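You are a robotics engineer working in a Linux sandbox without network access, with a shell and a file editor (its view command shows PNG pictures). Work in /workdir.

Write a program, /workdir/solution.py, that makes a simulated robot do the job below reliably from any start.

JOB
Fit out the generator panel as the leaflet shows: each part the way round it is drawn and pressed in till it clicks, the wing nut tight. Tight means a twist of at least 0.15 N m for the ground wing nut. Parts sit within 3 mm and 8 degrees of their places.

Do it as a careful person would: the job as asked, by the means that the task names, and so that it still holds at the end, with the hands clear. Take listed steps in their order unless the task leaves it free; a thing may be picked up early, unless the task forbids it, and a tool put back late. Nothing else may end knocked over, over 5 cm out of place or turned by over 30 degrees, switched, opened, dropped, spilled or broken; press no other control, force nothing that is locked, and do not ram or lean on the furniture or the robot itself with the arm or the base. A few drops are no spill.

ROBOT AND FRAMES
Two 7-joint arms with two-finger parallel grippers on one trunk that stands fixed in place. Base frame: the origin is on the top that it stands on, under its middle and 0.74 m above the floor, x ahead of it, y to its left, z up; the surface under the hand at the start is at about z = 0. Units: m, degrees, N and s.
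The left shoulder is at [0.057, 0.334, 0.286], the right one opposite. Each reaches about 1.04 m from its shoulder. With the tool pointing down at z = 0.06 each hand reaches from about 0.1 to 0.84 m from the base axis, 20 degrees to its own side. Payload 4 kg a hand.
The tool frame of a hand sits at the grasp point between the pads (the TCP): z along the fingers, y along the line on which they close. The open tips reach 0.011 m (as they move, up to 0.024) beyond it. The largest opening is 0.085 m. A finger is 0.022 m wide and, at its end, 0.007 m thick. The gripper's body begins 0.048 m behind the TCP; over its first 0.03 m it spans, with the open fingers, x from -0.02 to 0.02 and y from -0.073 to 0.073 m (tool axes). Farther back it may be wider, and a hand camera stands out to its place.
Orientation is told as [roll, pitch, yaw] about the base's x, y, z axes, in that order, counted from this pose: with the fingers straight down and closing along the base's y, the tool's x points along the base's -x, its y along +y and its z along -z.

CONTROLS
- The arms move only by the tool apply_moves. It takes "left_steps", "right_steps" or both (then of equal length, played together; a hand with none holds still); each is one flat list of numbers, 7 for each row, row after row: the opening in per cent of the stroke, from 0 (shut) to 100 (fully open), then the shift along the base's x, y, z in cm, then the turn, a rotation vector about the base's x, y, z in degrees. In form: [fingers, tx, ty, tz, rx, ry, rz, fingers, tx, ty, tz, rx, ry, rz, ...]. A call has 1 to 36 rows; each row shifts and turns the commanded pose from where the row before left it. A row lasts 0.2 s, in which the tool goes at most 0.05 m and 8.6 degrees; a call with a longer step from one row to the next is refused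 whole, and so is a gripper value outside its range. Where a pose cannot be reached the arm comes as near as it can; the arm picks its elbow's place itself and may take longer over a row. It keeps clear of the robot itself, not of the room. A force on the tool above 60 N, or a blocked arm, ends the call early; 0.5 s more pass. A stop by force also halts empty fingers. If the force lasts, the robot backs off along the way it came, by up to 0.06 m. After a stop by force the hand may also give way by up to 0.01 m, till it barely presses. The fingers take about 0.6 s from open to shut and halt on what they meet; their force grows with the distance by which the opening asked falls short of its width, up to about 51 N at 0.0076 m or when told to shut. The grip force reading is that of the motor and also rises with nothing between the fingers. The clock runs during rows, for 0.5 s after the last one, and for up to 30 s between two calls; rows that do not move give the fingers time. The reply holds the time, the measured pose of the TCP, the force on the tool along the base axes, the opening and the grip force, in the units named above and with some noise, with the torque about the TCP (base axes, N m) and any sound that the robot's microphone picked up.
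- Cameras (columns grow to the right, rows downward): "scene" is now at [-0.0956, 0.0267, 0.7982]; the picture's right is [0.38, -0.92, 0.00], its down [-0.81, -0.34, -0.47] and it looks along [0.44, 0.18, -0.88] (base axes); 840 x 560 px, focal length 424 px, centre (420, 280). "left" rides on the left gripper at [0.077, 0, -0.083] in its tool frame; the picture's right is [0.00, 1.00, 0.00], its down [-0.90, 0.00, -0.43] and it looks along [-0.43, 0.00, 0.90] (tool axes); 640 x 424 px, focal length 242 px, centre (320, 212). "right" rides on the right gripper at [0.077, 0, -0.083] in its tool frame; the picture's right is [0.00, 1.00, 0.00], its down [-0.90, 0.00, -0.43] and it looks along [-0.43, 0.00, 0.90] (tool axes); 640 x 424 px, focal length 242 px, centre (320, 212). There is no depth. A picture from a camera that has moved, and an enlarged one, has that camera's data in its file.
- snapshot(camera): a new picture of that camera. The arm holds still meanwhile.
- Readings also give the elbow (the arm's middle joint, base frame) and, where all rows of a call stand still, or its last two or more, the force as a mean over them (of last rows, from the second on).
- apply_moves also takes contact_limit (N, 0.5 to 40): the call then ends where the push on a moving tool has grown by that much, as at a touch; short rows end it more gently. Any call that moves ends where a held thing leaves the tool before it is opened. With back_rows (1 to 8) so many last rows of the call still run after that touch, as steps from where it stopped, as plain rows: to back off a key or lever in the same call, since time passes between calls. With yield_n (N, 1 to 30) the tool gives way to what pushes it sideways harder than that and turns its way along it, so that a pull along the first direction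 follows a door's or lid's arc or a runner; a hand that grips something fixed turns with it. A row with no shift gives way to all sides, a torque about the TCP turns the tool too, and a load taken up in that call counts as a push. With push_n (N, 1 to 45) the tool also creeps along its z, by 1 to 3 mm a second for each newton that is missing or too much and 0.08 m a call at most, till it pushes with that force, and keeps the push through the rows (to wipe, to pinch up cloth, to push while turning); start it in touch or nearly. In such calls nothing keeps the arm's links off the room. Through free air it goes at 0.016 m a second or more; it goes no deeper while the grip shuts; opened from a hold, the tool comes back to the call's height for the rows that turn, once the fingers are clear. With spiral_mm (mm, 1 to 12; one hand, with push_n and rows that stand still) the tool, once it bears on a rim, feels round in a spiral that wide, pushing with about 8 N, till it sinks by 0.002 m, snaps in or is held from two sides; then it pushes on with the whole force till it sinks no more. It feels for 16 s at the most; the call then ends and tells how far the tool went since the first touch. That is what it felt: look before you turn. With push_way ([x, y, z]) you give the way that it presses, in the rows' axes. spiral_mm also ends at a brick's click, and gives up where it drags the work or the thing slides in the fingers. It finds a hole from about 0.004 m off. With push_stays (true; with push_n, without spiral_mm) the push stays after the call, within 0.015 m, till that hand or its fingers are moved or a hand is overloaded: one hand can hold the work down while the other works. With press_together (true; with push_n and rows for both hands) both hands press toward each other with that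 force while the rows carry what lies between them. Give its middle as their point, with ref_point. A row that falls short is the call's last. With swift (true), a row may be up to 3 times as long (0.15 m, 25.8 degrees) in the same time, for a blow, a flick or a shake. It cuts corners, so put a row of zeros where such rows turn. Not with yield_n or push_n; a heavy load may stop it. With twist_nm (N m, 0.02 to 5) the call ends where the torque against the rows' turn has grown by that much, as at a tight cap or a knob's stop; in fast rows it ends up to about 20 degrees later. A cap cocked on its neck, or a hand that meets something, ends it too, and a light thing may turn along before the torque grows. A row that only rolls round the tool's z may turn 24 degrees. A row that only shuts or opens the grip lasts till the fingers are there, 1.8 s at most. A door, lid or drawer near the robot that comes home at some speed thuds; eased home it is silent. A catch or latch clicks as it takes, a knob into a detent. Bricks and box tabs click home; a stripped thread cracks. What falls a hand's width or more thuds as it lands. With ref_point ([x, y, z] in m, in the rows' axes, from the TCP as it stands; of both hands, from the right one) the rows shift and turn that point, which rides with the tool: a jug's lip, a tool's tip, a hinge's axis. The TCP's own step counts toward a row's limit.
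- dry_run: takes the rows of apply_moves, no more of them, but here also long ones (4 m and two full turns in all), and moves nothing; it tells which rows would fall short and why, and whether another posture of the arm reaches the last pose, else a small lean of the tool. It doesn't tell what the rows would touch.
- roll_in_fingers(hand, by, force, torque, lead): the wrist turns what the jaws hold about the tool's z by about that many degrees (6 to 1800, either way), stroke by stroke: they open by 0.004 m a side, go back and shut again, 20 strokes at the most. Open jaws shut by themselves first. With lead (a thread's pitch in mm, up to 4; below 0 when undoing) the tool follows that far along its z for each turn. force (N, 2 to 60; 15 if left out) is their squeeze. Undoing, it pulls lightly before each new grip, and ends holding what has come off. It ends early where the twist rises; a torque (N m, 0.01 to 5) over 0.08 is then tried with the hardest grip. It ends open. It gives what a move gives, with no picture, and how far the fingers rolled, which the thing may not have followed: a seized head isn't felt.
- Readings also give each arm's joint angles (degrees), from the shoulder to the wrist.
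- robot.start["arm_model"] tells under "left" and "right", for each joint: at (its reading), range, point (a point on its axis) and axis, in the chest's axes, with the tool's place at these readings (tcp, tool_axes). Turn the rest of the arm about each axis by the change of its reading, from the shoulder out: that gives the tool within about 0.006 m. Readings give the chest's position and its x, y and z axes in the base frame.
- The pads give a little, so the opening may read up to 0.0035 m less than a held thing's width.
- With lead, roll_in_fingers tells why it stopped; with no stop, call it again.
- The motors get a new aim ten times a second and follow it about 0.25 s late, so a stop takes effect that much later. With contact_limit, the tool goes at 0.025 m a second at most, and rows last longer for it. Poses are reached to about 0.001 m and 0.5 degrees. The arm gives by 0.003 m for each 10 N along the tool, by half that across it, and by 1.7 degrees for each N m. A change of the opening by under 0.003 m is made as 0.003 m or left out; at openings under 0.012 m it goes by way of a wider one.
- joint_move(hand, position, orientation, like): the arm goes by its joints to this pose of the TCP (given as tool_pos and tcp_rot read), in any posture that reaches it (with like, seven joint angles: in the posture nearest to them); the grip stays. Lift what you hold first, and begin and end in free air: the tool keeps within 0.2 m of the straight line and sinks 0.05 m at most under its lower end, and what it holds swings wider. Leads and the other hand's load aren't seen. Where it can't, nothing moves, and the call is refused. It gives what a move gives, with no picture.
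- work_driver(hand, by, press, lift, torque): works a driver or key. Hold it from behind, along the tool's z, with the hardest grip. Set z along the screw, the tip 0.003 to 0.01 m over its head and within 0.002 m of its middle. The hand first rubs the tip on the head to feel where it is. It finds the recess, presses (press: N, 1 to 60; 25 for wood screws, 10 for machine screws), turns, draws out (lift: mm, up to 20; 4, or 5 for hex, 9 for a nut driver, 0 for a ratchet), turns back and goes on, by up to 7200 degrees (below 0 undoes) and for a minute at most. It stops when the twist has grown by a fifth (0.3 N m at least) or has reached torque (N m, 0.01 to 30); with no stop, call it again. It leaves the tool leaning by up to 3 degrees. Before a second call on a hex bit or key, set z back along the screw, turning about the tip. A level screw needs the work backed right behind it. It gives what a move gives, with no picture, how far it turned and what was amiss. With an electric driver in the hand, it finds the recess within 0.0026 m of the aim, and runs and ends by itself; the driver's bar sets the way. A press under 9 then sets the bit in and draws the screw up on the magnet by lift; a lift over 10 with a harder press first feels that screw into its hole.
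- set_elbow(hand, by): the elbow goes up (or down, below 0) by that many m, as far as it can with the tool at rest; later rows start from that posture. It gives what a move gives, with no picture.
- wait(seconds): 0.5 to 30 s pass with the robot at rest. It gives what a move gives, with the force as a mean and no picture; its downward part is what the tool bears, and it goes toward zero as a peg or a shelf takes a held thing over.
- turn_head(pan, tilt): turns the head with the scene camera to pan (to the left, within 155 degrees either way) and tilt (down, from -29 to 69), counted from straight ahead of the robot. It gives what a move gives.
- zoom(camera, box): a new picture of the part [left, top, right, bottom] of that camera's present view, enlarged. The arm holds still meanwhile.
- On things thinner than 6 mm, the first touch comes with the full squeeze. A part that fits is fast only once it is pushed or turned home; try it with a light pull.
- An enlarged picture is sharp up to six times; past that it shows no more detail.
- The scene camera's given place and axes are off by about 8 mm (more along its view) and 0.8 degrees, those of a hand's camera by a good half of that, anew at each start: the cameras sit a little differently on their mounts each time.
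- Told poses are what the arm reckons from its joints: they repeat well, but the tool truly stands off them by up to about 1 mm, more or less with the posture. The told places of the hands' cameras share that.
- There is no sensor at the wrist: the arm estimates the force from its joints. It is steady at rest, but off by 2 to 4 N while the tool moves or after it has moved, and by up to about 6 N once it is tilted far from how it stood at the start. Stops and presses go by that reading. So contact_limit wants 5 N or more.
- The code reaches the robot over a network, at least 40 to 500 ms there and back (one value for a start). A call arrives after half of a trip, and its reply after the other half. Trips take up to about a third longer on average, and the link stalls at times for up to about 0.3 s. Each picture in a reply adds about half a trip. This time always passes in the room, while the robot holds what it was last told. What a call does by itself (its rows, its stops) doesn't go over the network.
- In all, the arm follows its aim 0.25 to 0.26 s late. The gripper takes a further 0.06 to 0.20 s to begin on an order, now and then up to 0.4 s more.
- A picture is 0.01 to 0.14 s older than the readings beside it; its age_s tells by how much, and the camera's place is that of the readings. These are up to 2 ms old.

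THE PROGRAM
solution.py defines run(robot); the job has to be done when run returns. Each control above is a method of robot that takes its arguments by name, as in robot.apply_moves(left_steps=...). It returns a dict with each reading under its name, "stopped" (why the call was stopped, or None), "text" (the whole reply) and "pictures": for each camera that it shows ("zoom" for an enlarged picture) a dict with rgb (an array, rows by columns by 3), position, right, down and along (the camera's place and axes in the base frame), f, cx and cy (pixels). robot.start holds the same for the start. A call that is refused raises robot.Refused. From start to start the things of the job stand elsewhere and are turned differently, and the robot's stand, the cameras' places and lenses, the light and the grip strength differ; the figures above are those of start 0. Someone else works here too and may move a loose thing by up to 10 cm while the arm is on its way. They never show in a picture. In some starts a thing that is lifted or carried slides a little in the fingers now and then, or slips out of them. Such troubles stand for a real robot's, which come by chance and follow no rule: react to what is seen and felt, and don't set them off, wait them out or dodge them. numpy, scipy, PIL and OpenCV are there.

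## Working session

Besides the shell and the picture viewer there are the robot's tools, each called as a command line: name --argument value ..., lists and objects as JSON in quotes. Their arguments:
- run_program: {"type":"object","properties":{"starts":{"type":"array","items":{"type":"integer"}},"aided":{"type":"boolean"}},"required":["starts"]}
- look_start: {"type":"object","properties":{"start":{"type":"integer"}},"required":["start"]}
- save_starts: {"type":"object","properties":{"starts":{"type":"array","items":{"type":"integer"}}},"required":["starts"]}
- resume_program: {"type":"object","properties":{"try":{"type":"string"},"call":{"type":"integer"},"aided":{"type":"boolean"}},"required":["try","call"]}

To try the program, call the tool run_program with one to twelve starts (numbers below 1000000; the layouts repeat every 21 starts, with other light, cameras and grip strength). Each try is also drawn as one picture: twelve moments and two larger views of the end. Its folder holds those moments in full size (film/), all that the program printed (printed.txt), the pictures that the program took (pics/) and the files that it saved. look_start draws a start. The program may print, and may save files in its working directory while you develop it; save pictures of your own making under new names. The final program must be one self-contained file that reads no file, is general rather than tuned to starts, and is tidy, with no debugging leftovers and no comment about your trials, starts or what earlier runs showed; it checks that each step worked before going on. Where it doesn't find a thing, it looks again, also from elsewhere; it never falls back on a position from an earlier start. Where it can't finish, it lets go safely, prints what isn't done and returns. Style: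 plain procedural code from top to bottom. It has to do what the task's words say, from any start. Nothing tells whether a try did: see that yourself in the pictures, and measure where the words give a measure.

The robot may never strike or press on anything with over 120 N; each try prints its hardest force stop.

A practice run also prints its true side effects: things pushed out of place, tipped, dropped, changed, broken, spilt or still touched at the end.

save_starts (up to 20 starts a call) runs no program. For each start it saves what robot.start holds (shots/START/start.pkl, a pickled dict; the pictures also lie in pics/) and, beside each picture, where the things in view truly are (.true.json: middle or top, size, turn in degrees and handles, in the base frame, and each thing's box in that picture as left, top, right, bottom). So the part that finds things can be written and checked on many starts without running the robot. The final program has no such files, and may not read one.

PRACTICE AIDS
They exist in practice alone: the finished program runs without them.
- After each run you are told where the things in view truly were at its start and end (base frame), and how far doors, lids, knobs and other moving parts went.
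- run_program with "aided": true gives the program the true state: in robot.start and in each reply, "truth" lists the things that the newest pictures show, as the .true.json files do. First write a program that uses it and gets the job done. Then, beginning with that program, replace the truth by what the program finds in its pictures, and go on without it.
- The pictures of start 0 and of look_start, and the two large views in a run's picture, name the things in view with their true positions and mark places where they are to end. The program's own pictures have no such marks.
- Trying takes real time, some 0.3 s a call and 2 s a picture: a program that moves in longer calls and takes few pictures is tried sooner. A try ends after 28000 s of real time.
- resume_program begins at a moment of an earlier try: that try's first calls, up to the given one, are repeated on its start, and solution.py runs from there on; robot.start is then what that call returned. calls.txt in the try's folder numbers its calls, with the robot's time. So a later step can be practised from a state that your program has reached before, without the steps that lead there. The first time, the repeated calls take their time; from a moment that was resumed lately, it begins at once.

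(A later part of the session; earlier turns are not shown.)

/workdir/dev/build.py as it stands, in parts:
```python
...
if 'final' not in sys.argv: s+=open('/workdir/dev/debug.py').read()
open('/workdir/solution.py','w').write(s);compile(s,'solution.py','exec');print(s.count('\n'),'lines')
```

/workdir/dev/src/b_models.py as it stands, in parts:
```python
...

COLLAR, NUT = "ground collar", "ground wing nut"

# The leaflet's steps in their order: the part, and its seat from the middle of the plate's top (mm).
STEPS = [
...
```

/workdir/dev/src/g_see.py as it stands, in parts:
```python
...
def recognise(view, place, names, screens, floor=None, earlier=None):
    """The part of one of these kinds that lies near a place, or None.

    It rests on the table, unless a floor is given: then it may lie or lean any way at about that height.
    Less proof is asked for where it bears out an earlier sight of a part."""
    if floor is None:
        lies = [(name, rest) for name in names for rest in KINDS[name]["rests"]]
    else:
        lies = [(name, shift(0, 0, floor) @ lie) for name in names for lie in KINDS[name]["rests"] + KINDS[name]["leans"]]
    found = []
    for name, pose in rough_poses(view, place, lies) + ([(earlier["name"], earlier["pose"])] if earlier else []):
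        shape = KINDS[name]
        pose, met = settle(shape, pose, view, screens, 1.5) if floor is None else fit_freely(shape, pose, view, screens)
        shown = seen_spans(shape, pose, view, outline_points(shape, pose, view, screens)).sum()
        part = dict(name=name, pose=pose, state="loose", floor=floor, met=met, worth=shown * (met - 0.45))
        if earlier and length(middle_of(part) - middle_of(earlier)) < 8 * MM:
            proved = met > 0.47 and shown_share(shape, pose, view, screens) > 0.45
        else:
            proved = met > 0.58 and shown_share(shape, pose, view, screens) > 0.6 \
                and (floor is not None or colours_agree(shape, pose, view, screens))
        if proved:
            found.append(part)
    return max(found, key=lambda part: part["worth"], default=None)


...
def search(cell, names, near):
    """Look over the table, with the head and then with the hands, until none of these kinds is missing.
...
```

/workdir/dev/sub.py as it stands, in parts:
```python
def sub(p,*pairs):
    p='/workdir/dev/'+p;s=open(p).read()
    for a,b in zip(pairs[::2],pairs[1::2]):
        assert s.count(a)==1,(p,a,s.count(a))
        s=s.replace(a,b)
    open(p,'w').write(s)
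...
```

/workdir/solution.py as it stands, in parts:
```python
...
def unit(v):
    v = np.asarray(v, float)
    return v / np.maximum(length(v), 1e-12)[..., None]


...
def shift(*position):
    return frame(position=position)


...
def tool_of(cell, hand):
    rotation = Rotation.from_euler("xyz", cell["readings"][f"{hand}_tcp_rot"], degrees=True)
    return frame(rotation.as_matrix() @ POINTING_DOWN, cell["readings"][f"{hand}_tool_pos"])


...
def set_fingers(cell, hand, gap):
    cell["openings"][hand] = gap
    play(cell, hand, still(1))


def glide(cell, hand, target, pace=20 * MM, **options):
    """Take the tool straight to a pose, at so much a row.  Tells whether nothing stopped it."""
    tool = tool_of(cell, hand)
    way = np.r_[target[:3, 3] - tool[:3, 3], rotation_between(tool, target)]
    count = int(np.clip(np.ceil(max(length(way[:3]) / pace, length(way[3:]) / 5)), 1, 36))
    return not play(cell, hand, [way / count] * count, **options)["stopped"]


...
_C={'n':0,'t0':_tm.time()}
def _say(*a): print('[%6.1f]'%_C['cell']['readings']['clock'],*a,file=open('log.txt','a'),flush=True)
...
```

View /workdir/tmp/m.png

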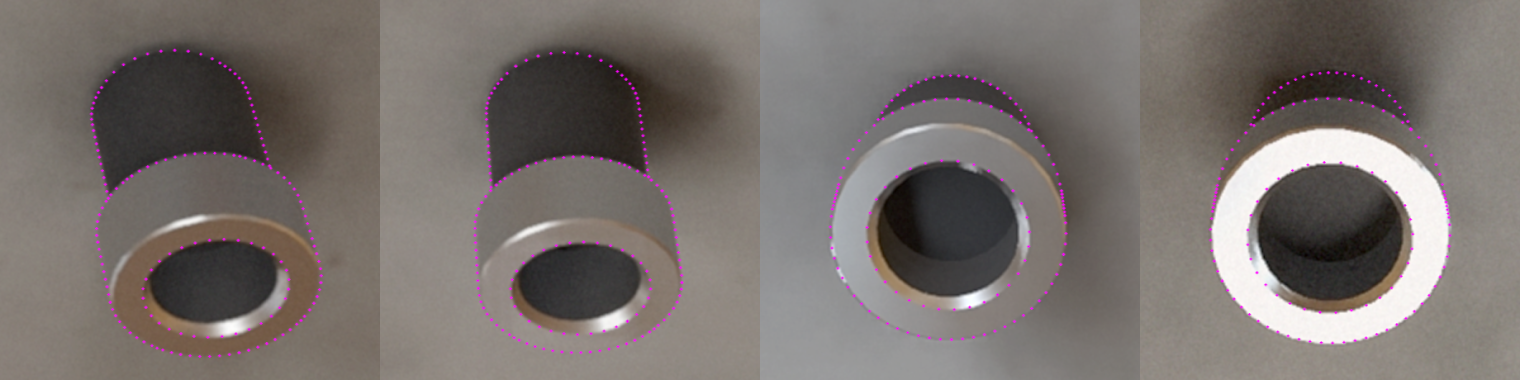

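```bash
cd /workdir/dev; export OMP_NUM_THREADS=1 OPENBLAS_NUM_THREADS=1; python3 - <<'E'
from sub import *
sub('src/b_models.py','''COLLAR, NUT = "ground collar", "ground wing nut"
''','''COLLAR, NUT = "ground collar", "ground wing nut"
BARE_METAL = (COLLAR, NUT, "accessory port")  # these mirror what is round them, so less of their outline shows
''')
sub('src/g_see.py','''proved = met > 0.58 and shown''','''proved = met > (0.52 if name in BARE_METAL else 0.58) and shown''')
sub('build.py',"open('/workdir/solution.py','w')","if 'drops' in sys.argv: s+=open('/workdir/dev/drops.py').read()\nopen('/workdir/solution.py','w')")
open('drops.py','w').write('''

# ======== practice harness: let parts fall over the panel
_done=set();_aim=aim;_step=do_step
def aim(cell,part,goal):
    rng=np.random.default_rng(int(abs(goal[0,3]*1e3)+abs(goal[1,3]*1e5))+len(_done))
    key=_C['step']
    if key not in _done:
        _done.add(key)
        if rng.random()<0.5:
            hand=part['hand'];off=np.zeros(3)
            if rng.random()<0.55:
                off=unit([*rng.normal(size=2),0])*rng.uniform(0.003,0.04);glide(cell,hand,shift(*off)@tool_of(cell,hand))
            _say('DROP',part['name'],(off*1000).round())
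            set_fingers(cell,hand,part['width']+0.004);set_fingers(cell,hand,0)
    return _aim(cell,part,goal)
def do_step(cell,step):
    _C['step']=step;_step(cell,step);return True
''')
E
python3 build.py; (python3 t_rec3.py 016_start{12,15,16,19,2,20} > ../tmp/ra.txt 2>&1 &  python3 t_rec3.py 016_start{3,4,5,6,8,9} > ../tmp/rb.txt 2>&1; wait); cat ../tmp/r[ab].txt | awk '{print $3,$4}' | sort | uniq -c; grep -h "WRONG\|Error" ../tmp/r[ab].txt; python3 build.py drops
```

```text
1945 lines
      7 left MISS
     73 left OK
      3 left none
      9 right MISS
     76 right OK
      4 right none
      1 scene MISS
    145 scene OK
      6 scene none
1963 lines
```

run_program --starts '[2,3,4,6,9,12,15,16,19,20,7,10]' --aided true

```text
start 2: the program ran to its end; ended at 1633 s after 689 calls; force stops 0; side effects: none; picture: runs/019_start2/film.png
truly, at the start (base frame, m): ground collar middle [0.745, 0.16, 0.005], turned 92.0 degrees; square outlet middle [0.539, -0.21, 0.017], turned 73.0 degrees; square outlet middle [0.322, -0.11, 0.017], turned -88.0 degrees; reset breaker middle [0.829, 0.041, 0.011], turned -164.0 degrees; reset breaker middle [0.843, -0.044, 0.011], turned 120.0 degrees; round outlet middle [0.724, -0.201, 0.019], turned -86.0 degrees; accessory port middle [0.628, -0.159, 0.017], turned 68.0 degrees; engine switch middle [0.19, -0.063, 0.014], turned 135.0 degrees; volt meter middle [0.542, 0.131, 0.018], turned 154.0 degrees; hour meter middle [0.169, 0.141, 0.016], turned 35.0 degrees; green pilot light middle [0.257, -0.248, 0.013], turned -81.0 degrees; orange pilot light middle [0.261, -0.149, 0.013], turned 96.0 degrees; dust cap middle [0.669, 0.11, 0.009], turned -24.0 degrees; ground wing nut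 middle [0.892, 0.145, 0.009], turned -8.0 degrees; generator panel leaflet middle [0.559, 0.294, 0.133], turned 0.0 degrees
truly, at the end (base frame, m): ground collar middle [0.549, 0.171, 0.005], turned -9.0 degrees; square outlet middle [0.227, 0.057, 0.017], turned -165.0 degrees; square outlet middle [0.345, -0.041, 0.037], turned 0.0 degrees; reset breaker middle [0.465, -0.041, 0.042], turned 0.0 degrees; reset breaker middle [0.589, -0.041, 0.042], turned -180.0 degrees; round outlet middle [0.527, -0.041, 0.035], turned -120.0 degrees; accessory port middle [0.648, -0.041, 0.037], turned 74.0 degrees; engine switch middle [0.34, 0.031, 0.042], turned 0.0 degrees; volt meter middle [0.405, 0.031, 0.036], turned 0.0 degrees; hour meter middle [0.48, 0.031, 0.038], turned 0.0 degrees; green pilot light middle [0.542, 0.031, 0.042], turned -52.0 degrees; orange pilot light middle [0.589, 0.031, 0.042], turned -165.0 degrees; dust cap middle [0.648, -0.041, 0.054], turned -17.0 degrees; ground wing nut middle [0.655, 0.031, 0.062], turned 29.0 degrees; generator panel leaflet middle [0.559, 0.294, 0.133], turned 0.0 degrees
All parts are fitted.

start 3: the program ran to its end; ended at 3266 s after 1407 calls; force stops 0; side effects: none; picture: runs/019_start3/film.png
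truly, at the start (base frame, m): ground collar middle [0.241, -0.192, 0.005], turned -59.0 degrees; square outlet middle [0.517, 0.469, 0.017], turned -117.0 degrees; square outlet middle [0.364, 0.475, 0.017], turned -167.0 degrees; reset breaker middle [0.392, -0.152, 0.011], turned -145.0 degrees; reset breaker middle [0.391, -0.27, 0.011], turned -92.0 degrees; round outlet middle [0.156, 0.193, 0.019], turned 168.0 degrees; accessory port middle [0.248, -0.252, 0.017], turned -82.0 degrees; engine switch middle [0.176, 0.52, 0.014], turned -152.0 degrees; volt meter middle [0.384, 0.589, 0.018], turned -9.0 degrees; hour meter middle [0.445, 0.27, 0.016], turned -175.0 degrees; green pilot light middle [0.136, 0.276, 0.013], turned -98.0 degrees; dust cap middle [0.202, -0.107, 0.009], turned 106.0 degrees; ground wing nut middle [0.428, -0.011, 0.009], turned -67.0 degrees; generator panel leaflet middle [0.607, 0.075, 0.133], turned -95.0 degrees; terminal box middle [0.67, -0.485, 0.025], turned -78.0 degrees
truly, at the end (base frame, m): ground collar middle [0.294, 0.092, 0.015], turned 70.0 degrees; square outlet middle [0.259, 0.24, 0.037], turned -90.0 degrees; square outlet middle [0.181, 0.238, 0.019], turned -82.0 degrees; reset breaker middle [0.259, 0.061, 0.042], turned 89.0 degrees; reset breaker middle [0.259, 0.185, 0.042], turned 90.0 degrees; round outlet middle [0.259, 0.123, 0.035], turned 150.0 degrees; accessory port middle [0.259, 0.002, 0.037], turned -47.0 degrees; engine switch middle [0.331, 0.31, 0.042], turned -90.0 degrees; volt meter middle [0.331, 0.245, 0.036], turned -90.0 degrees; hour meter middle [0.412, 0.132, 0.013], turned 75.0 degrees; green pilot light middle [0.331, 0.108, 0.042], turned -77.0 degrees; orange pilot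 light middle [0.331, 0.061, 0.042], turned 140.0 degrees; dust cap middle [0.259, 0.002, 0.054], turned 133.0 degrees; ground wing nut middle [0.331, -0.005, 0.062], turned -60.0 degrees
All parts are fitted.

start 4: the program ran to its end; ended at 1496 s after 725 calls; force stops 0; side effects: none; picture: runs/019_start4/film.png
truly, at the start (base frame, m): ground collar middle [0.621, 0.182, 0.005], turned 98.0 degrees; square outlet middle [0.418, -0.161, 0.017], turned -73.0 degrees; square outlet middle [0.202, 0.256, 0.017], turned 93.0 degrees; reset breaker middle [0.83, 0.04, 0.011], turned 69.0 degrees; reset breaker middle [0.751, 0.133, 0.011], turned -137.0 degrees; round outlet middle [0.516, -0.185, 0.019], turned 100.0 degrees; accessory port middle [0.704, -0.159, 0.017], turned 170.0 degrees; engine switch middle [0.19, -0.075, 0.014], turned -80.0 degrees; volt meter middle [0.064, 0.104, 0.018], turned -137.0 degrees; hour meter middle [0.302, -0.148, 0.016], turned -62.0 degrees; green pilot light middle [0.198, 0.129, 0.013], turned -14.0 degrees; orange pilot light middle [0.277, 0.15, 0.013], turned 96.0 degrees; dust cap middle [0.617, 0.128, 0.009], turned -126.0 degrees; ground wing nut middle [0.763, -0.034, 0.009], turned 48.0 degrees; generator panel leaflet middle [0.535, 0.318, 0.133], turned -3.0 degrees
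truly, at the end (base frame, m): ground collar middle [0.654, 0.031, 0.05], turned 43.0 degrees; square outlet middle [0.345, -0.041, 0.037], turned 0.0 degrees; square outlet middle [0.41, -0.041, 0.037], turned 0.0 degrees; reset breaker middle [0.445, -0.007, 0.06], turned 4.0 degrees; reset breaker middle [0.465, -0.041, 0.042], turned 0.0 degrees; round outlet middle [0.527, -0.041, 0.035], turned -120.0 degrees; accessory port middle [0.648, -0.041, 0.037], turned 166.0 degrees; engine switch middle [0.34, 0.031, 0.042], turned 0.0 degrees; volt meter middle [0.405, 0.031, 0.036], turned 0.0 degrees; hour meter middle [0.48, 0.031, 0.038], turned 0.0 degrees; green pilot light middle [0.542, 0.031, 0.042], turned -74.0 degrees; orange pilot light middle [0.589, 0.031, 0.042], turned 68.0 degrees; dust cap middle [0.648, -0.041, 0.054], turned -165.0 degrees; ground wing nut middle [0.655, 0.031, 0.063], turned 13.0 degrees; generator panel leaflet middle [0.535, 0.318, 0.133], turned -3.0 degrees
All parts are fitted.

start 6: the program ran to its end; ended at 2011 s after 918 calls; force stops 0; side effects: none; picture: runs/019_start6/film.png
truly, at the start (base frame, m): ground collar middle [0.335, -0.078, 0.005], turned 42.0 degrees; square outlet middle [0.543, 0.253, 0.017], turned -76.0 degrees; square outlet middle [0.253, 0.413, 0.017], turned -121.0 degrees; reset breaker middle [0.33, -0.147, 0.011], turned -163.0 degrees; reset breaker middle [0.066, -0.062, 0.011], turned -23.0 degrees; round outlet middle [0.312, -0.226, 0.019], turned 54.0 degrees; accessory port middle [0.08, 0.213, 0.017], turned -81.0 degrees; engine switch middle [0.205, 0.355, 0.014], turned 172.0 degrees; volt meter middle [0.52, 0.433, 0.018], turned 100.0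 degrees; hour meter middle [0.401, 0.059, 0.016], turned 58.0 degrees; green pilot light middle [0.415, 0.127, 0.013], turned 64.0 degrees; orange pilot light middle [0.51, 0.148, 0.013], turned 87.0 degrees; dust cap middle [0.292, -0.01, 0.009], turned 9.0 degrees; ground wing nut middle [-0.037, -0.124, 0.009], turned -62.0 degrees; generator panel leaflet middle [0.593, -0.011, 0.133], turned -131.0 degrees
truly, at the end (base frame, m): ground collar middle [0.22, 0.058, 0.051], turned -178.0 degrees; square outlet middle [0.363, 0.28, 0.037], turned -135.0 degrees; square outlet middle [0.317, 0.234, 0.037], turned -135.0 degrees; reset breaker middle [0.191, 0.107, 0.042], turned 45.0 degrees; reset breaker middle [0.212, 0.115, 0.059], turned 45.0 degrees; round outlet middle [0.235, 0.151, 0.035], turned 105.0 degrees; accessory port middle [0.149, 0.066, 0.037], turned -152.0 degrees; engine switch middle [0.418, 0.233, 0.042], turned -135.0 degrees; volt meter middle [0.372, 0.187, 0.036], turned -135.0 degrees; hour meter middle [0.319, 0.134, 0.038], turned -135.0 degrees; green pilot light middle [0.275, 0.09, 0.042], turned 18.0 degrees; orange pilot light middle [0.242, 0.057, 0.042], turned 83.0 degrees; dust cap middle [0.149, 0.066, 0.054], turned -35.0 degrees; ground wing nut middle [0.195, 0.01, 0.062], turned -13.0 degrees
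All parts are fitted.

start 9: the program ran to its end; ended at 1736 s after 866 calls; force stops 0; side effects: none; picture: runs/019_start9/film.png
truly, at the start (base frame, m): ground collar middle [0.373, 0.17, 0.005], turned -23.0 degrees; square outlet middle [0.858, 0.088, 0.017], turned 76.0 degrees; square outlet middle [0.697, -0.061, 0.017], turned 118.0 degrees; reset breaker middle [0.179, 0.13, 0.011], turned -6.0 degrees; reset breaker middle [-0.049, 0.09, 0.011], turned -23.0 degrees; round outlet middle [0.227, -0.217, 0.019], turned 23.0 degrees; accessory port middle [0.438, 0.216, 0.017], turned 72.0 degrees; engine switch middle [0.765, 0.008, 0.014], turned 151.0 degrees; volt meter middle [0.924, -0.025, 0.018], turned 150.0 degrees; hour meter middle [0.737, 0.177, 0.016], turned -37.0 degrees; green pilot light middle [0.75, -0.182, 0.013], turned -47.0 degrees; orange pilot light middle [0.801, -0.089, 0.013], turned -9.0 degrees; dust cap middle [0.059, -0.127, 0.009], turned 57.0 degrees; ground wing nut middle [0.099, 0.048, 0.009], turned -86.0 degrees; generator panel leaflet middle [0.494, -0.287, 0.133], turned 179.0 degrees
truly, at the end (base frame, m): ground collar middle [0.246, -0.031, 0.05], turned -23.0 degrees; square outlet middle [0.49, 0.041, 0.037], turned -180.0 degrees; square outlet middle [0.557, 0.041, 0.049], turned 180.0 degrees; reset breaker middle [0.311, 0.041, 0.042], turned 1.0 degrees; reset breaker middle [0.435, 0.041, 0.042], turned 0.0 degrees; round outlet middle [0.373, 0.041, 0.035], turned -179.0 degrees; accessory port middle [0.252, 0.041, 0.037], turned 44.0 degrees; engine switch middle [0.56, -0.031, 0.042], turned -180.0 degrees; volt meter middle [0.495, -0.031, 0.036], turned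 -180.0 degrees; hour meter middle [0.42, -0.031, 0.038], turned 180.0 degrees; green pilot light middle [0.358, -0.031, 0.042], turned -77.0 degrees; orange pilot light middle [0.311, -0.031, 0.042], turned 140.0 degrees; dust cap middle [0.252, 0.041, 0.054], turned -133.0 degrees; ground wing nut middle [0.245, -0.031, 0.063], turned -50.0 degrees; generator panel leaflet middle [0.494, -0.287, 0.133], turned 179.0 degrees
All parts are fitted.

start 12: the program ran to its end; ended at 1554 s after 810 calls; force stops 0; side effects: none; picture: runs/019_start12/film.png
truly, at the start (base frame, m): ground collar middle [0.414, 0.223, 0.005], turned 153.0 degrees; square outlet middle [0.108, 0.186, 0.017], turned 107.0 degrees; square outlet middle [0.315, 0.54, 0.017], turned 35.0 degrees; reset breaker middle [0.178, 0.141, 0.011], turned 153.0 degrees; reset breaker middle [0.554, -0.103, 0.011], turned -32.0 degrees; round outlet middle [0.296, -0.228, 0.019], turned -116.0 degrees; accessory port middle [0.226, -0.178, 0.017], turned 155.0 degrees; engine switch middle [0.438, 0.39, 0.014], turned -74.0 degrees; volt meter middle [0.176, 0.612, 0.018], turned -114.0 degrees; hour meter middle [0.47, 0.328, 0.016], turned 105.0 degrees; green pilot light middle [0.493, 0.407, 0.013], turned -6.0 degrees; orange pilot light middle [0.547, 0.548, 0.013], turned 118.0 degrees; dust cap middle [0.475, 0.025, 0.009], turned 32.0 degrees; ground wing nut middle [0.198, -0.041, 0.009], turned 57.0 degrees; generator panel leaflet middle [0.623, 0.236, 0.133], turned -90.0 degrees
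truly, at the end (base frame, m): ground collar middle [0.331, 0.045, 0.05], turned 147.0 degrees; square outlet middle [0.259, 0.29, 0.037], turned -90.0 degrees; square outlet middle [0.259, 0.355, 0.037], turned -90.0 degrees; reset breaker middle [0.259, 0.111, 0.042], turned 90.0 degrees; reset breaker middle [0.259, 0.235, 0.042], turned -90.0 degrees; round outlet middle [0.259, 0.173, 0.035], turned -89.0 degrees; accessory port middle [0.259, 0.052, 0.037], turned 103.0 degrees; engine switch middle [0.331, 0.36, 0.042], turned -90.0 degrees; volt meter middle [0.176, 0.612, 0.018], turned -114.0 degrees; hour meter middle [0.331, 0.22, 0.038], turned -90.0 degrees; green pilot light middle [0.331, 0.158, 0.042], turned -96.0 degrees; orange pilot light middle [0.331, 0.111, 0.042], turned 7.0 degrees; dust cap middle [0.259, 0.052, 0.054], turned 75.0 degrees; ground wing nut middle [0.345, 0.171, 0.051], turned 176.0 degrees
All parts are fitted.

start 15: the program ran to its end; ended at 2328 s after 1314 calls; force stops 0; side effects: none; picture: runs/019_start15/film.png
truly, at the start (base frame, m): ground collar middle [0.108, 0.078, 0.005], turned 19.0 degrees; square outlet middle [0.539, 0.524, 0.017], turned -174.0 degrees; square outlet middle [0.438, 0.466, 0.017], turned 152.0 degrees; reset breaker middle [0.141, 0.331, 0.011], turned 120.0 degrees; reset breaker middle [0.105, -0.078, 0.011], turned 174.0 degrees; round outlet middle [0.138, 0.16, 0.019], turned -62.0 degrees; accessory port middle [0.194, -0.08, 0.017], turned 135.0 degrees; engine switch middle [0.324, 0.582, 0.014], turned 106.0 degrees; volt meter middle [0.418, 0.374, 0.018], turned -140.0 degrees; hour meter middle [0.354, 0.645, 0.016], turned -121.0 degrees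; green pilot light middle [0.26, 0.59, 0.013], turned 154.0 degrees; dust cap middle [0.414, 0.031, 0.009], turned 23.0 degrees; ground wing nut middle [0.286, -0.006, 0.009], turned -116.0 degrees; generator panel leaflet middle [0.591, 0.216, 0.133], turned -93.0 degrees
truly, at the end (base frame, m): ground collar middle [0.331, 0.146, 0.05], turned 42.0 degrees; square outlet middle [0.259, 0.455, 0.037], turned -90.0 degrees; square outlet middle [0.259, 0.39, 0.037], turned -90.0 degrees; reset breaker middle [0.141, 0.331, 0.011], turned 120.0 degrees; reset breaker middle [0.165, -0.099, 0.011], turned -157.0 degrees; round outlet middle [0.259, 0.273, 0.035], turned -90.0 degrees; accessory port middle [0.194, -0.08, 0.017], turned 135.0 degrees; engine switch middle [0.331, 0.46, 0.042], turned -90.0 degrees; volt meter middle [0.331, 0.395, 0.036], turned -90.0 degrees; hour meter middle [0.331, 0.32, 0.038], turned -90.0 degrees; green pilot light middle [0.412, 0.297, 0.011], turned 178.0 degrees; orange pilot light middle [0.331, 0.211, 0.042], turned 135.0 degrees; dust cap middle [0.259, 0.154, 0.042], turned -107.0 degrees; ground wing nut middle [0.331, 0.145, 0.063], turned -97.0 degrees
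All parts are fitted.

start 16: the program ran to its end; ended at 1676 s after 826 calls; force stops 1, the hardest at 60 N; side effects: none; picture: runs/019_start16/film.png
truly, at the start (base frame, m): ground collar middle [0.344, 0.036, 0.005], turned -71.0 degrees; square outlet middle [0.469, 0.158, 0.017], turned 84.0 degrees; square outlet middle [0.312, 0.385, 0.017], turned 0.0 degrees; reset breaker middle [0.224, -0.253, 0.011], turned -80.0 degrees; reset breaker middle [0.066, -0.096, 0.011], turned -142.0 degrees; round outlet middle [0.027, 0.163, 0.019], turned 94.0 degrees; accessory port middle [0.192, 0.014, 0.017], turned -37.0 degrees; engine switch middle [0.688, 0.327, 0.014], turned -145.0 degrees; volt meter middle [0.647, 0.424, 0.018], turned -15.0 degrees; hour meter middle [0.598, 0.259, 0.016], turned 90.0 degrees; green pilot light middle [0.563, 0.4, 0.013], turned 63.0 degrees; orange pilot light middle [0.761, 0.441, 0.013], turned -27.0 degrees; dust cap middle [0.274, -0.039, 0.009], turned -13.0 degrees; ground wing nut middle [-0.034, 0.21, 0.009], turned -1.0 degrees; generator panel leaflet middle [0.539, -0.02, 0.133], turned -138.0 degrees
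truly, at the end (base frame, m): ground collar middle [0.266, 0.081, 0.05], turned -77.0 degrees; square outlet middle [0.434, 0.351, 0.038], turned -134.0 degrees; square outlet middle [0.388, 0.305, 0.037], turned -135.0 degrees; reset breaker middle [0.349, 0.266, 0.042], turned 43.0 degrees; reset breaker middle [0.19, 0.214, 0.017], turned -56.0 degrees; round outlet middle [0.305, 0.222, 0.035], turned -14.0 degrees; accessory port middle [0.22, 0.137, 0.037], turned -32.0 degrees; engine switch middle [0.489, 0.303, 0.042], turned -135.0 degrees; volt meter middle [0.443, 0.257, 0.036], turned -135.0 degrees; hour meter middle [0.39, 0.204, 0.038], turned -135.0 degrees; green pilot light middle [0.362, -0.007, 0.013], turned -157.0 degrees; orange pilot light middle [0.313, 0.127, 0.042], turned -161.0 degrees; dust cap middle [0.22, 0.137, 0.054], turned 1.0 degrees; ground wing nut middle [0.266, 0.081, 0.068], turned -54.0 degrees
All parts are fitted.

start 19: the program ran to its end; ended at 1840 s after 905 calls; force stops 0; side effects: none; picture: runs/019_start19/film.png
truly, at the start (base frame, m): ground collar middle [0.121, 0.176, 0.005], turned 7.0 degrees; square outlet middle [0.821, -0.081, 0.017], turned 155.0 degrees; square outlet middle [0.907, 0.07, 0.017], turned -62.0 degrees; reset breaker middle [0.185, -0.124, 0.011], turned 90.0 degrees; reset breaker middle [0.063, 0.107, 0.011], turned 20.0 degrees; round outlet middle [0.424, 0.139, 0.019], turned -70.0 degrees; accessory port middle [0.061, -0.075, 0.017], turned -157.0 degrees; engine switch middle [0.705, 0.219, 0.014], turned -16.0 degrees; volt meter middle [0.713, -0.041, 0.018], turned 147.0 degrees; hour meter middle [0.505, -0.123, 0.016], turned 115.0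 degrees; green pilot light middle [0.79, 0.038, 0.013], turned 42.0 degrees; orange pilot light middle [0.484, 0.239, 0.013], turned -53.0 degrees; dust cap middle [0.187, 0.137, 0.009], turned -100.0 degrees; ground wing nut middle [0.113, -0.171, 0.009], turned -64.0 degrees; generator panel leaflet middle [0.394, -0.27, 0.133], turned 180.0 degrees
truly, at the end (base frame, m): square outlet middle [0.555, 0.041, 0.038], turned -179.0 degrees; square outlet middle [0.49, 0.041, 0.037], turned 180.0 degrees; reset breaker middle [0.435, 0.041, 0.042], turned 0.0 degrees; reset breaker middle [0.311, 0.041, 0.042], turned 0.0 degrees; round outlet middle [0.373, 0.041, 0.035], turned -180.0 degrees; accessory port middle [0.252, 0.041, 0.037], turned -108.0 degrees; engine switch middle [0.56, -0.031, 0.042], turned 180.0 degrees; volt meter middle [0.495, -0.031, 0.036], turned 180.0 degrees; hour meter middle [0.42, -0.031, 0.038], turned -180.0 degrees; green pilot light middle [0.358, -0.031, 0.042], turned -83.0 degrees; orange pilot light middle [0.311, -0.031, 0.042], turned -92.0 degrees; dust cap middle [0.252, 0.041, 0.054], turned 32.0 degrees; ground wing nut middle [0.245, -0.031, 0.063], turned -17.0 degrees; generator panel leaflet middle [0.394, -0.27, 0.133], turned 180.0 degrees
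All parts are fitted.

start 20: the program ran to its end; ended at 1580 s after 755 calls; force stops 0; side effects: none; picture: runs/019_start20/film.png
truly, at the start (base frame, m): ground collar middle [0.671, 0.121, 0.005], turned 102.0 degrees; square outlet middle [0.295, -0.176, 0.017], turned -24.0 degrees; square outlet middle [0.065, -0.137, 0.017], turned 37.0 degrees; reset breaker middle [0.834, -0.1, 0.011], turned -129.0 degrees; reset breaker middle [0.76, 0.136, 0.011], turned -30.0 degrees; round outlet middle [0.544, -0.177, 0.019], turned 154.0 degrees; accessory port middle [0.764, -0.254, 0.017], turned 44.0 degrees; engine switch middle [0.209, 0.101, 0.014], turned 148.0 degrees; volt meter middle [0.56, 0.112, 0.018], turned -170.0 degrees; hour meter middle [0.35, 0.134, 0.016], turned -17.0 degrees; green pilot light middle [0.471, 0.142, 0.013], turned 125.0 degrees; orange pilot light middle [0.246, 0.154, 0.013], turned 147.0 degrees; dust cap middle [0.841, 0.051, 0.009], turned 91.0 degrees; ground wing nut middle [0.725, 0.072, 0.009], turned 114.0 degrees; generator panel leaflet middle [0.414, 0.3, 0.133], turned 1.0 degrees
truly, at the end (base frame, m): ground collar middle [0.654, 0.032, 0.05], turned 96.0 degrees; square outlet middle [0.345, -0.041, 0.037], turned 0.0 degrees; square outlet middle [0.41, -0.041, 0.037], turned 0.0 degrees; reset breaker middle [0.589, -0.041, 0.042], turned 180.0 degrees; reset breaker middle [0.465, -0.041, 0.042], turned 0.0 degrees; round outlet middle [0.527, -0.041, 0.035], turned -120.0 degrees; accessory port middle [0.648, -0.041, 0.037], turned 174.0 degrees; engine switch middle [0.34, 0.031, 0.042], turned 0.0 degrees; volt meter middle [0.405, 0.031, 0.036], turned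 0.0 degrees; hour meter middle [0.48, 0.031, 0.038], turned 0.0 degrees; green pilot light middle [0.542, 0.031, 0.042], turned 95.0 degrees; orange pilot light middle [0.589, 0.031, 0.042], turned -138.0 degrees; dust cap middle [0.648, -0.041, 0.054], turned 93.0 degrees; ground wing nut middle [0.655, 0.031, 0.063], turned -157.0 degrees; generator panel leaflet middle [0.414, 0.3, 0.133], turned 1.0 degrees
All parts are fitted.

start 7: the program ran to its end; ended at 1957 s after 989 calls; force stops 0; side effects: gp light1 on the floor; picture: runs/019_start7/film.png
truly, at the start (base frame, m): ground collar middle [0.345, -0.304, 0.005], turned 89.0 degrees; square outlet middle [0.476, 0.641, 0.017], turned 48.0 degrees; square outlet middle [0.434, 0.448, 0.017], turned -38.0 degrees; reset breaker middle [0.118, -0.03, 0.011], turned -48.0 degrees; reset breaker middle [0.392, -0.076, 0.011], turned 147.0 degrees; round outlet middle [0.216, -0.088, 0.019], turned -10.0 degrees; accessory port middle [0.252, -0.163, 0.017], turned 88.0 degrees; volt meter middle [0.383, 0.525, 0.018], turned -51.0 degrees; hour meter middle [0.447, 0.274, 0.016], turned -123.0 degrees; green pilot light middle [0.174, 0.259, 0.013], turned 135.0 degrees; orange pilot light middle [0.416, 0.374, 0.013], turned 59.0 degrees; dust cap middle [0.113, 0.145, 0.009], turned 129.0 degrees; ground wing nut middle [0.323, -0.166, 0.009], turned -113.0 degrees; generator panel leaflet middle [0.622, 0.295, 0.133], turned -93.0 degrees; terminal box middle [0.67, -0.435, 0.025], turned -78.0 degrees
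truly, at the end (base frame, m): ground collar middle [0.331, 0.046, 0.05], turned 149.0 degrees; square outlet middle [0.259, 0.29, 0.037], turned -90.0 degrees; square outlet middle [0.294, 0.345, 0.059], turned 1.0 degrees; reset breaker middle [0.259, 0.111, 0.042], turned -90.0 degrees; reset breaker middle [0.259, 0.235, 0.042], turned -90.0 degrees; round outlet middle [0.259, 0.173, 0.035], turned 30.0 degrees; accessory port middle [0.259, 0.052, 0.037], turned 74.0 degrees; engine switch middle [0.331, 0.36, 0.042], turned -90.0 degrees; volt meter middle [0.331, 0.295, 0.036], turned -90.0 degrees; hour meter middle [0.317, 0.219, 0.055], turned -107.0 degrees; green pilot light middle [0.512, -0.037, 0.011], turned 93.0 degrees; orange pilot light middle [-0.314, 0.832, -0.729], turned 158.0 degrees; dust cap middle [0.259, 0.052, 0.054], turned 129.0 degrees; ground wing nut middle [0.331, 0.045, 0.063], turned -82.0 degrees
All parts are fitted.

start 10: the program ran to its end; ended at 1863 s after 873 calls; force stops 0; side effects: none; picture: runs/019_start10/film.png
truly, at the start (base frame, m): ground collar middle [0.101, 0.152, 0.005], turned -31.0 degrees; square outlet middle [0.425, 0.216, 0.017], turned 100.0 degrees; square outlet middle [0.205, 0.517, 0.017], turned -122.0 degrees; reset breaker middle [0.162, 0.247, 0.011], turned -5.0 degrees; reset breaker middle [0.499, 0.122, 0.011], turned -91.0 degrees; round outlet middle [0.125, -0.193, 0.019], turned -145.0 degrees; accessory port middle [0.497, 0.216, 0.017], turned -55.0 degrees; engine switch middle [0.496, 0.428, 0.014], turned -11.0 degrees; volt meter middle [0.281, 0.542, 0.018], turned 65.0 degrees; hour meter middle [0.162, 0.328, 0.016], turned 56.0 degrees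; green pilot light middle [0.426, 0.449, 0.013], turned 166.0 degrees; orange pilot light middle [0.328, 0.635, 0.013], turned 90.0 degrees; dust cap middle [0.184, -0.027, 0.009], turned -133.0 degrees; ground wing nut middle [0.336, 0.02, 0.009], turned -85.0 degrees; spray can middle [0.67, 0.885, 0.1], turned -102.0 degrees; generator panel leaflet middle [0.641, 0.269, 0.133], turned -91.0 degrees
truly, at the end (base frame, m): ground collar middle [0.33, 0.096, 0.05], turned -61.0 degrees; square outlet middle [0.176, 0.328, 0.019], turned 122.0 degrees; square outlet middle [0.259, 0.34, 0.037], turned -90.0 degrees; reset breaker middle [0.259, 0.161, 0.042], turned 90.0 degrees; reset breaker middle [0.259, 0.285, 0.042], turned -90.0 degrees; round outlet middle [0.259, 0.223, 0.035], turned 150.0 degrees; accessory port middle [0.259, 0.102, 0.037], turned -76.0 degrees; engine switch middle [0.331, 0.41, 0.042], turned -90.0 degrees; volt meter middle [0.331, 0.345, 0.036], turned -90.0 degrees; hour meter middle [0.331, 0.27, 0.038], turned -90.0 degrees; green pilot light middle [0.35, 0.172, 0.055], turned -109.0 degrees; orange pilot light middle [0.331, 0.161, 0.042], turned 63.0 degrees; dust cap middle [0.259, 0.102, 0.054], turned -165.0 degrees; ground wing nut middle [0.331, 0.095, 0.063], turned -83.0 degrees
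All parts are fitted.
```

```bash
cd /workdir/dev; cat > t_sum.py <<'E'
import sys,glob,re
for f in sorted(glob.glob('/workdir/runs/%s_*/log.txt'%sys.argv[1])):
    L=open(f).read();print('##',f.split('/')[-2],re.findall(r'END real \d+',L),'TRACEBACK' if 'Traceback' in open(f.replace('log.txt','printed.txt')).read() else '')
    for s in L.split('=== STEP')[1:]:
        name=re.search(r"'(.*?)'",s)[1];ok='STEP DONE' in s
        ev=[]
        if 'DROP' in s: ev.append('DROP'+re.search(r'DROP.*(\[.*\])',s)[1].replace('  ',' '))
        for k,p in (('left','left the tool'),('search','search '),('sF','search False'),('noplan','plan None'),('pickF','pick_up False'),('setinF','set_in False'),('sitsF',r'sits_right w\d+ False'),('tips','fingertips'),('push','push_along'),('bringF','bring FAILED'),('aside','put_aside'),('swingF',r'swing \w+ False'),('REF','REFUSED'),('inhandF',r'in hand w\d+ False'),('tightF','tighten False'),('force','force on the tool (?:rose|was|went|above)|blocked'),('revF',r'plan [lr].*\n(?:.*(?:swing|route).*\n)+.*recognise.*None')):
            n=len(re.findall(p,s))
            if n: ev.append('%s%d'%(k,n))
        fl=re.findall(r'recognise (w\d+).*floor 0',s)
        if fl: ev.append('askew:'+fl[0]+'x%d'%len(fl))
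        if ev or not ok: print('  ','ok  ' if ok else 'FAIL',name[:15].ljust(15),' '.join(ev))
E
python3 t_sum.py 019
```

```text
## 019_start10 ['END real 2129'] 
   ok   ground collar   revF1
   ok   ground wing nut sitsF1 revF1
   ok   hour meter      REF2 revF1
   ok   volt meter      DROP[-2. 21. 0.] search1 setinF1 swingF1 REF5 inhandF1 revF1 askew:w052x2
   ok   engine switch   DROP[0. 0. 0.] search1 setinF1 revF2 askew:w067x2
   FAIL green pilot lig DROP[15. 5. 0.] search1 noplan1 setinF1 inhandF1 revF1 askew:w079x1
   ok   orange pilot li setinF2 revF1
   FAIL square outlet   DROP[0. 0. 0.] setinF16 aside5 inhandF1 revF6
   ok   square outlet   DROP[ 9. -2. 0.] search1 setinF1 inhandF1 revF1 askew:w129x2
   ok   reset breaker   revF2
   ok   reset breaker   DROP[ -0. -23.  0.] search1 setinF1 inhandF1 revF2 askew:w152x2
   ok   round outlet    revF1
   ok   accessory port  DROP[0. 0. 0.] search1 setinF1 tips1 inhandF1 revF1 askew:w167x2
   ok   dust cap        tips1 aside1 revF1
## 019_start12 ['END real 1992'] 
   FAIL ground collar   DROP[0. 0. 0.] search1 noplan1 setinF1 inhandF1 revF1 askew:w051x8
   FAIL ground wing nut DROP[ 9. 34. 0.] search2 noplan1 pickF1 setinF1 revF3 askew:w079x4
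   ok   hour meter      DROP[-18. 23.  0.] search1 setinF1 inhandF1 revF1 askew:w131x2
   FAIL volt meter      search1 sF1 noplan1
   ok   engine switch   DROP[-5. 10. 0.] search1 setinF1 inhandF1 revF2
   ok   green pilot lig revF1
   ok   orange pilot li DROP[-2. 10. 0.] search1 setinF1 inhandF1 revF1 askew:w179x2
   ok   square outlet   DROP[ 3. -1. 0.] setinF1 inhandF1 revF3
   ok   square outlet   revF1
   ok   reset breaker   revF1
   ok   reset breaker   revF2
   ok   round outlet    DROP[0. 0. 0.] search1 setinF1 inhandF1 revF2 askew:w215x2
   ok   accessory port  DROP[0. 0. 0.] search3 setinF1 inhandF1 revF4 askew:w242x7
   ok   dust cap        DROP[0. 0. 0.] search1 setinF1 inhandF1 revF1 askew:w298x2
## 019_start15 ['END real 2566'] 
   ok   ground collar   DROP[0. 0. 0.] search1 setinF1 inhandF1 revF1 askew:w036x6
   ok   ground wing nut sitsF1 inhandF1 revF1
   ok   hour meter      DROP[0. 0. 0.] search1 setinF1 inhandF1 revF1 askew:w060x2
   ok   volt meter      DROP[0. 0. 0.] search1 setinF1 inhandF1 revF1 askew:w072x2
   ok   engine switch   left2 search2 push1 bringF2 swingF2 revF5
   FAIL green pilot lig DROP[0. 0. 0.] search1 noplan1 setinF1 inhandF1 revF1 askew:w111x1
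   ok   orange pilot li pickF1 revF4
   ok   square outlet   revF1
   ok   square outlet   DROP[0. 0. 0.] search1 setinF1 inhandF1 revF2 askew:w140x2
   FAIL reset breaker   left1 bringF1 swingF21 REF80 revF1
   FAIL reset breaker   swingF20 REF80
   ok   round outlet    DROP[ 24. -24.  0.] left1 search2 pickF1 setinF1 inhandF1 revF2 askew:w163x2
   FAIL accessory port  revF20
   FAIL dust cap        DROP[-7. -8. 0.] search5 pickF1 setinF1 sitsF5 push1 inhandF1 revF2 askew:w237x14
## 019_start16 ['END real 2037'] 
   ok   ground collar   DROP[-4. 0. 0.] search1 setinF1 inhandF1 revF2
   FAIL ground wing nut DROP[0. 0. 0.] left10 search10 pickF10 setinF1 inhandF1 revF1 askew:w040x20
   ok   hour meter      revF1
   ok   volt meter      left1 tips1 revF1
   ok   engine switch   revF3
   FAIL green pilot lig DROP[0. 0. 0.] search1 noplan1 setinF1 inhandF1 revF1
   ok   orange pilot li revF1
   FAIL square outlet   DROP[0. 0. 0.] setinF16 aside5 inhandF1 revF6
   ok   square outlet   revF1
   ok   reset breaker   revF1
   FAIL reset breaker   DROP[2. 8. 0.] search1 noplan1 setinF1 inhandF1 revF2
   ok   round outlet    DROP[0. 0. 0.] left1 search1 setinF1 tips1 inhandF1 revF1 askew:w182x2
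   ok   accessory port  DROP[0. 0. 0.] search1 setinF1 inhandF1 revF1 askew:w193x2
   ok   dust cap        tips1 aside1 revF1
## 019_start19 ['END real 2139'] 
   ok   ground collar   revF1
   ok   ground wing nut sitsF1 revF1
   ok   hour meter      DROP[0. 0. 0.] search1 setinF1 inhandF1 revF1 askew:w041x2
   ok   volt meter      revF1
   ok   engine switch   revF1
   ok   green pilot lig DROP[-33. -23.  0.] search1 setinF1 tips1 inhandF1 revF1 askew:w064x2
   ok   orange pilot li DROP[0. 0. 0.] search1 setinF1 inhandF1 revF1 askew:w079x2
   FAIL square outlet   DROP[19. -3. 0.] setinF16 aside5 inhandF1 revF8
   ok   square outlet   revF1
   ok   reset breaker   revF2
   ok   reset breaker   revF2
   ok   round outlet    revF1
   ok   accessory port  DROP[18. 12. 0.] search1 setinF1 inhandF1 revF1 askew:w152x2
   ok   dust cap        DROP[-13. 31.  0.] search2 setinF1 tips1 aside1 inhandF1 revF2 askew:w180x8
## 019_start2 ['END real 1862'] 
   FAIL ground collar   DROP[-3. 39. 0.] search1 noplan1 setinF1 inhandF1 revF1 askew:w030x6
   ok   ground wing nut sitsF1 revF2
   ok   hour meter      DROP[0. 0. 0.] search1 pickF1 setinF1 inhandF1 revF3 askew:w064x2
   ok   volt meter      revF1
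   ok   engine switch   revF2
   ok   green pilot lig revF1
   ok   orange pilot li DROP[-26. -15.  0.] search1 setinF1 inhandF1 revF2 askew:w091x2
   ok   square outlet   DROP[-31. 23.  0.] left1 setinF3 tips1 inhandF1 revF2
   FAIL square outlet   search1 push1 swingF18 revF1
   ok   reset breaker   revF2
   ok   reset breaker   revF2
   ok   round outlet    DROP[-12.  5.  0.] search1 setinF1 inhandF1 revF1 askew:w132x2
   ok   accessory port  tips1 revF1
   ok   dust cap        DROP[0. 0. 0.] search1 setinF1 tips1 push1 inhandF1 revF1 askew:w147x3
## 019_start20 ['END real 1786'] 
   ok   ground collar   revF1
   ok   ground wing nut sitsF1 push1 revF9
   ok   hour meter      revF1
   ok   volt meter      revF1
   ok   engine switch   DROP[0. 0. 0.] search1 setinF1 inhandF1 revF2 askew:w079x2
   ok   green pilot lig revF1
   ok   orange pilot li DROP[28. -8. 0.] search1 setinF1 inhandF1 revF2 askew:w097x8
   ok   square outlet   revF1
   ok   square outlet   revF1
   ok   reset breaker   swingF1 REF6 revF2
   ok   reset breaker   revF2
   ok   round outlet    DROP[-4. 4. 0.] search1 setinF1 inhandF1 revF2 askew:w148x2
   ok   accessory port  DROP[ 1. -31.  0.] left1 search1 setinF1 tips1 inhandF1 revF4
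   ok   dust cap        DROP[-13. -34.  0.] search1 setinF1 tips1 push1 inhandF1 revF2
## 019_start3 ['END real 4164'] 
   FAIL ground collar   DROP[-14. 35.  0.] search1 noplan1 setinF1 inhandF1 revF1 askew:w045x3
   ok   ground wing nut DROP[0. 0. 0.] search1 setinF1 sitsF1 inhandF1 revF1 askew:w057x2
   FAIL hour meter      DROP[27. 17. 0.] search10 pickF4 setinF1 inhandF1 revF11 askew:w074x80
   ok   volt meter      DROP[10. -2. 0.] search1 setinF1 inhandF1 revF3 askew:w399x3
   ok   engine switch   DROP[0. 0. 0.] search1 setinF1 inhandF1 revF1 askew:w435x2
   ok   green pilot lig DROP[-14. -18.  0.] search1 setinF1 tips1 revF1 askew:w452x2
   ok   orange pilot li revF1
   FAIL square outlet   DROP[-21. -16.  0.] setinF16 aside5 inhandF4 revF6
   ok   square outlet   DROP[-29. 22.  0.] search1 setinF1 inhandF1 revF1 askew:w510x3
   ok   reset breaker   revF2
   ok   reset breaker   DROP[0. 0. 0.] search1 pickF2 setinF2 REF1 inhandF1 revF7
   ok   round outlet    revF1
   ok   accessory port  tips1 revF1
   ok   dust cap        DROP[ 0. -11.  0.] search1 setinF1 tips1 aside1 inhandF1 revF1 askew:w563x2
## 019_start4 ['END real 1686'] 
   ok   ground collar   DROP[0. 0. 0.] search1 setinF1 inhandF1 revF1 askew:w030x8
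   ok   ground wing nut sitsF1 revF2
   ok   hour meter      revF1
   ok   volt meter      revF1
   ok   engine switch   revF1
   ok   green pilot lig revF1
   ok   orange pilot li DROP[0. 0. 0.] search1 setinF1 inhandF1 revF1 askew:w074x2
   ok   square outlet   revF1
   ok   square outlet   DROP[-13. 12.  0.] left2 search3 pickF1 setinF1 bringF1 swingF1 inhandF1 revF5 askew:w106x2
   ok   reset breaker   DROP[-15. 29.  0.] setinF2 inhandF1 revF3
   FAIL reset breaker   search1 sF1 noplan1
   ok   round outlet    DROP[0. 0. 0.] search1 setinF1 inhandF1 revF2 askew:w144x2
   ok   accessory port  DROP[0. 0. 0.] search1 setinF1 tips1 inhandF1 revF1 askew:w158x4
   ok   dust cap        tips1 revF1
## 019_start6 ['END real 2282'] 
   FAIL ground collar   DROP[2. 3. 0.] search1 noplan1 setinF1 inhandF1 revF1 askew:w041x3
   ok   ground wing nut sitsF1 revF1
   ok   hour meter      revF1
   ok   volt meter      revF1
   ok   engine switch   revF2
   ok   green pilot lig revF1
   ok   orange pilot li DROP[0. 0. 0.] search1 setinF1 tips1 inhandF1 revF2
   ok   square outlet   pickF1 revF3
   ok   square outlet   revF1
   FAIL reset breaker   DROP[0. 0. 0.] left1 search1 setinF16 push1 bringF1 aside5 swingF1 inhandF1 revF10 askew:w119x1
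   ok   reset breaker   DROP[10. 14. 0.] search1 setinF2 inhandF1 revF2 askew:w146x5
   ok   round outlet    left1 setinF6 tips1 aside2 revF3
   ok   accessory port  DROP[-26. 29.  0.] search1 setinF1 tips1 swingF1 inhandF1 revF2
   ok   dust cap        tips1 push1 aside1 revF1
## 019_start7 ['END real 2311'] 
   ok   ground collar   revF1
   ok   ground wing nut sitsF1 revF1
   FAIL hour meter      DROP[-1. -4. 0.] search1 noplan1 setinF1 inhandF1 revF1 askew:w051x2
   ok   volt meter      DROP[-36. -1.  0.] search1 setinF1 inhandF1 revF1 askew:w062x2
   ok   engine switch   DROP[0. 0. 0.] search1 setinF1 inhandF1 revF3
   FAIL green pilot lig DROP[ 1. 34. 0.] search1 noplan1 setinF1 inhandF1 revF1 askew:w096x6
   FAIL orange pilot li DROP[0. 0. 0.] left1 search3 noplan1 setinF1 bringF1 swingF1 inhandF1 revF3 askew:w131x5
   FAIL square outlet   DROP[-30. -20.  0.] left1 search2 setinF15 sitsF1 bringF1 aside4 swingF2 REF4 inhandF3 revF7 askew:w165x6
   ok   square outlet   revF1
   ok   reset breaker   revF1
   ok   reset breaker   DROP[-2. 37. 0.] search1 setinF1 revF2 askew:w226x2
   ok   round outlet    DROP[0. 0. 0.] search1 setinF1 inhandF1 revF1 askew:w239x2
   ok   accessory port  DROP[-19. -10.  0.] search1 setinF1 tips1 inhandF1 revF1 askew:w252x3
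   ok   dust cap        tips1 aside1 revF1
## 019_start9 ['END real 2197'] 
   ok   ground collar   revF1
   ok   ground wing nut DROP[ 21. -18.  0.] search1 setinF1 revF2 askew:w045x2
   ok   hour meter      revF1
   ok   volt meter      revF2
   ok   engine switch   DROP[0. 0. 0.] search1 setinF1 inhandF1 revF2 askew:w080x2
   ok   green pilot lig DROP[0. 0. 0.] search1 setinF1 inhandF1 revF1 askew:w091x2
   ok   orange pilot li revF1
   FAIL square outlet   DROP[-35. -2.  0.] setinF16 aside5 inhandF1 revF6
   ok   square outlet   DROP[0. 0. 0.] search1 setinF1 inhandF1 revF1 askew:w139x3
   ok   reset breaker   REF3
   ok   reset breaker   REF2 revF1
   ok   round outlet    revF1
   ok   accessory port  tips1 revF1
   ok   dust cap        DROP[24. 10. 0.] search1 setinF1 tips1 aside1 inhandF1 revF1 askew:w190x2
```

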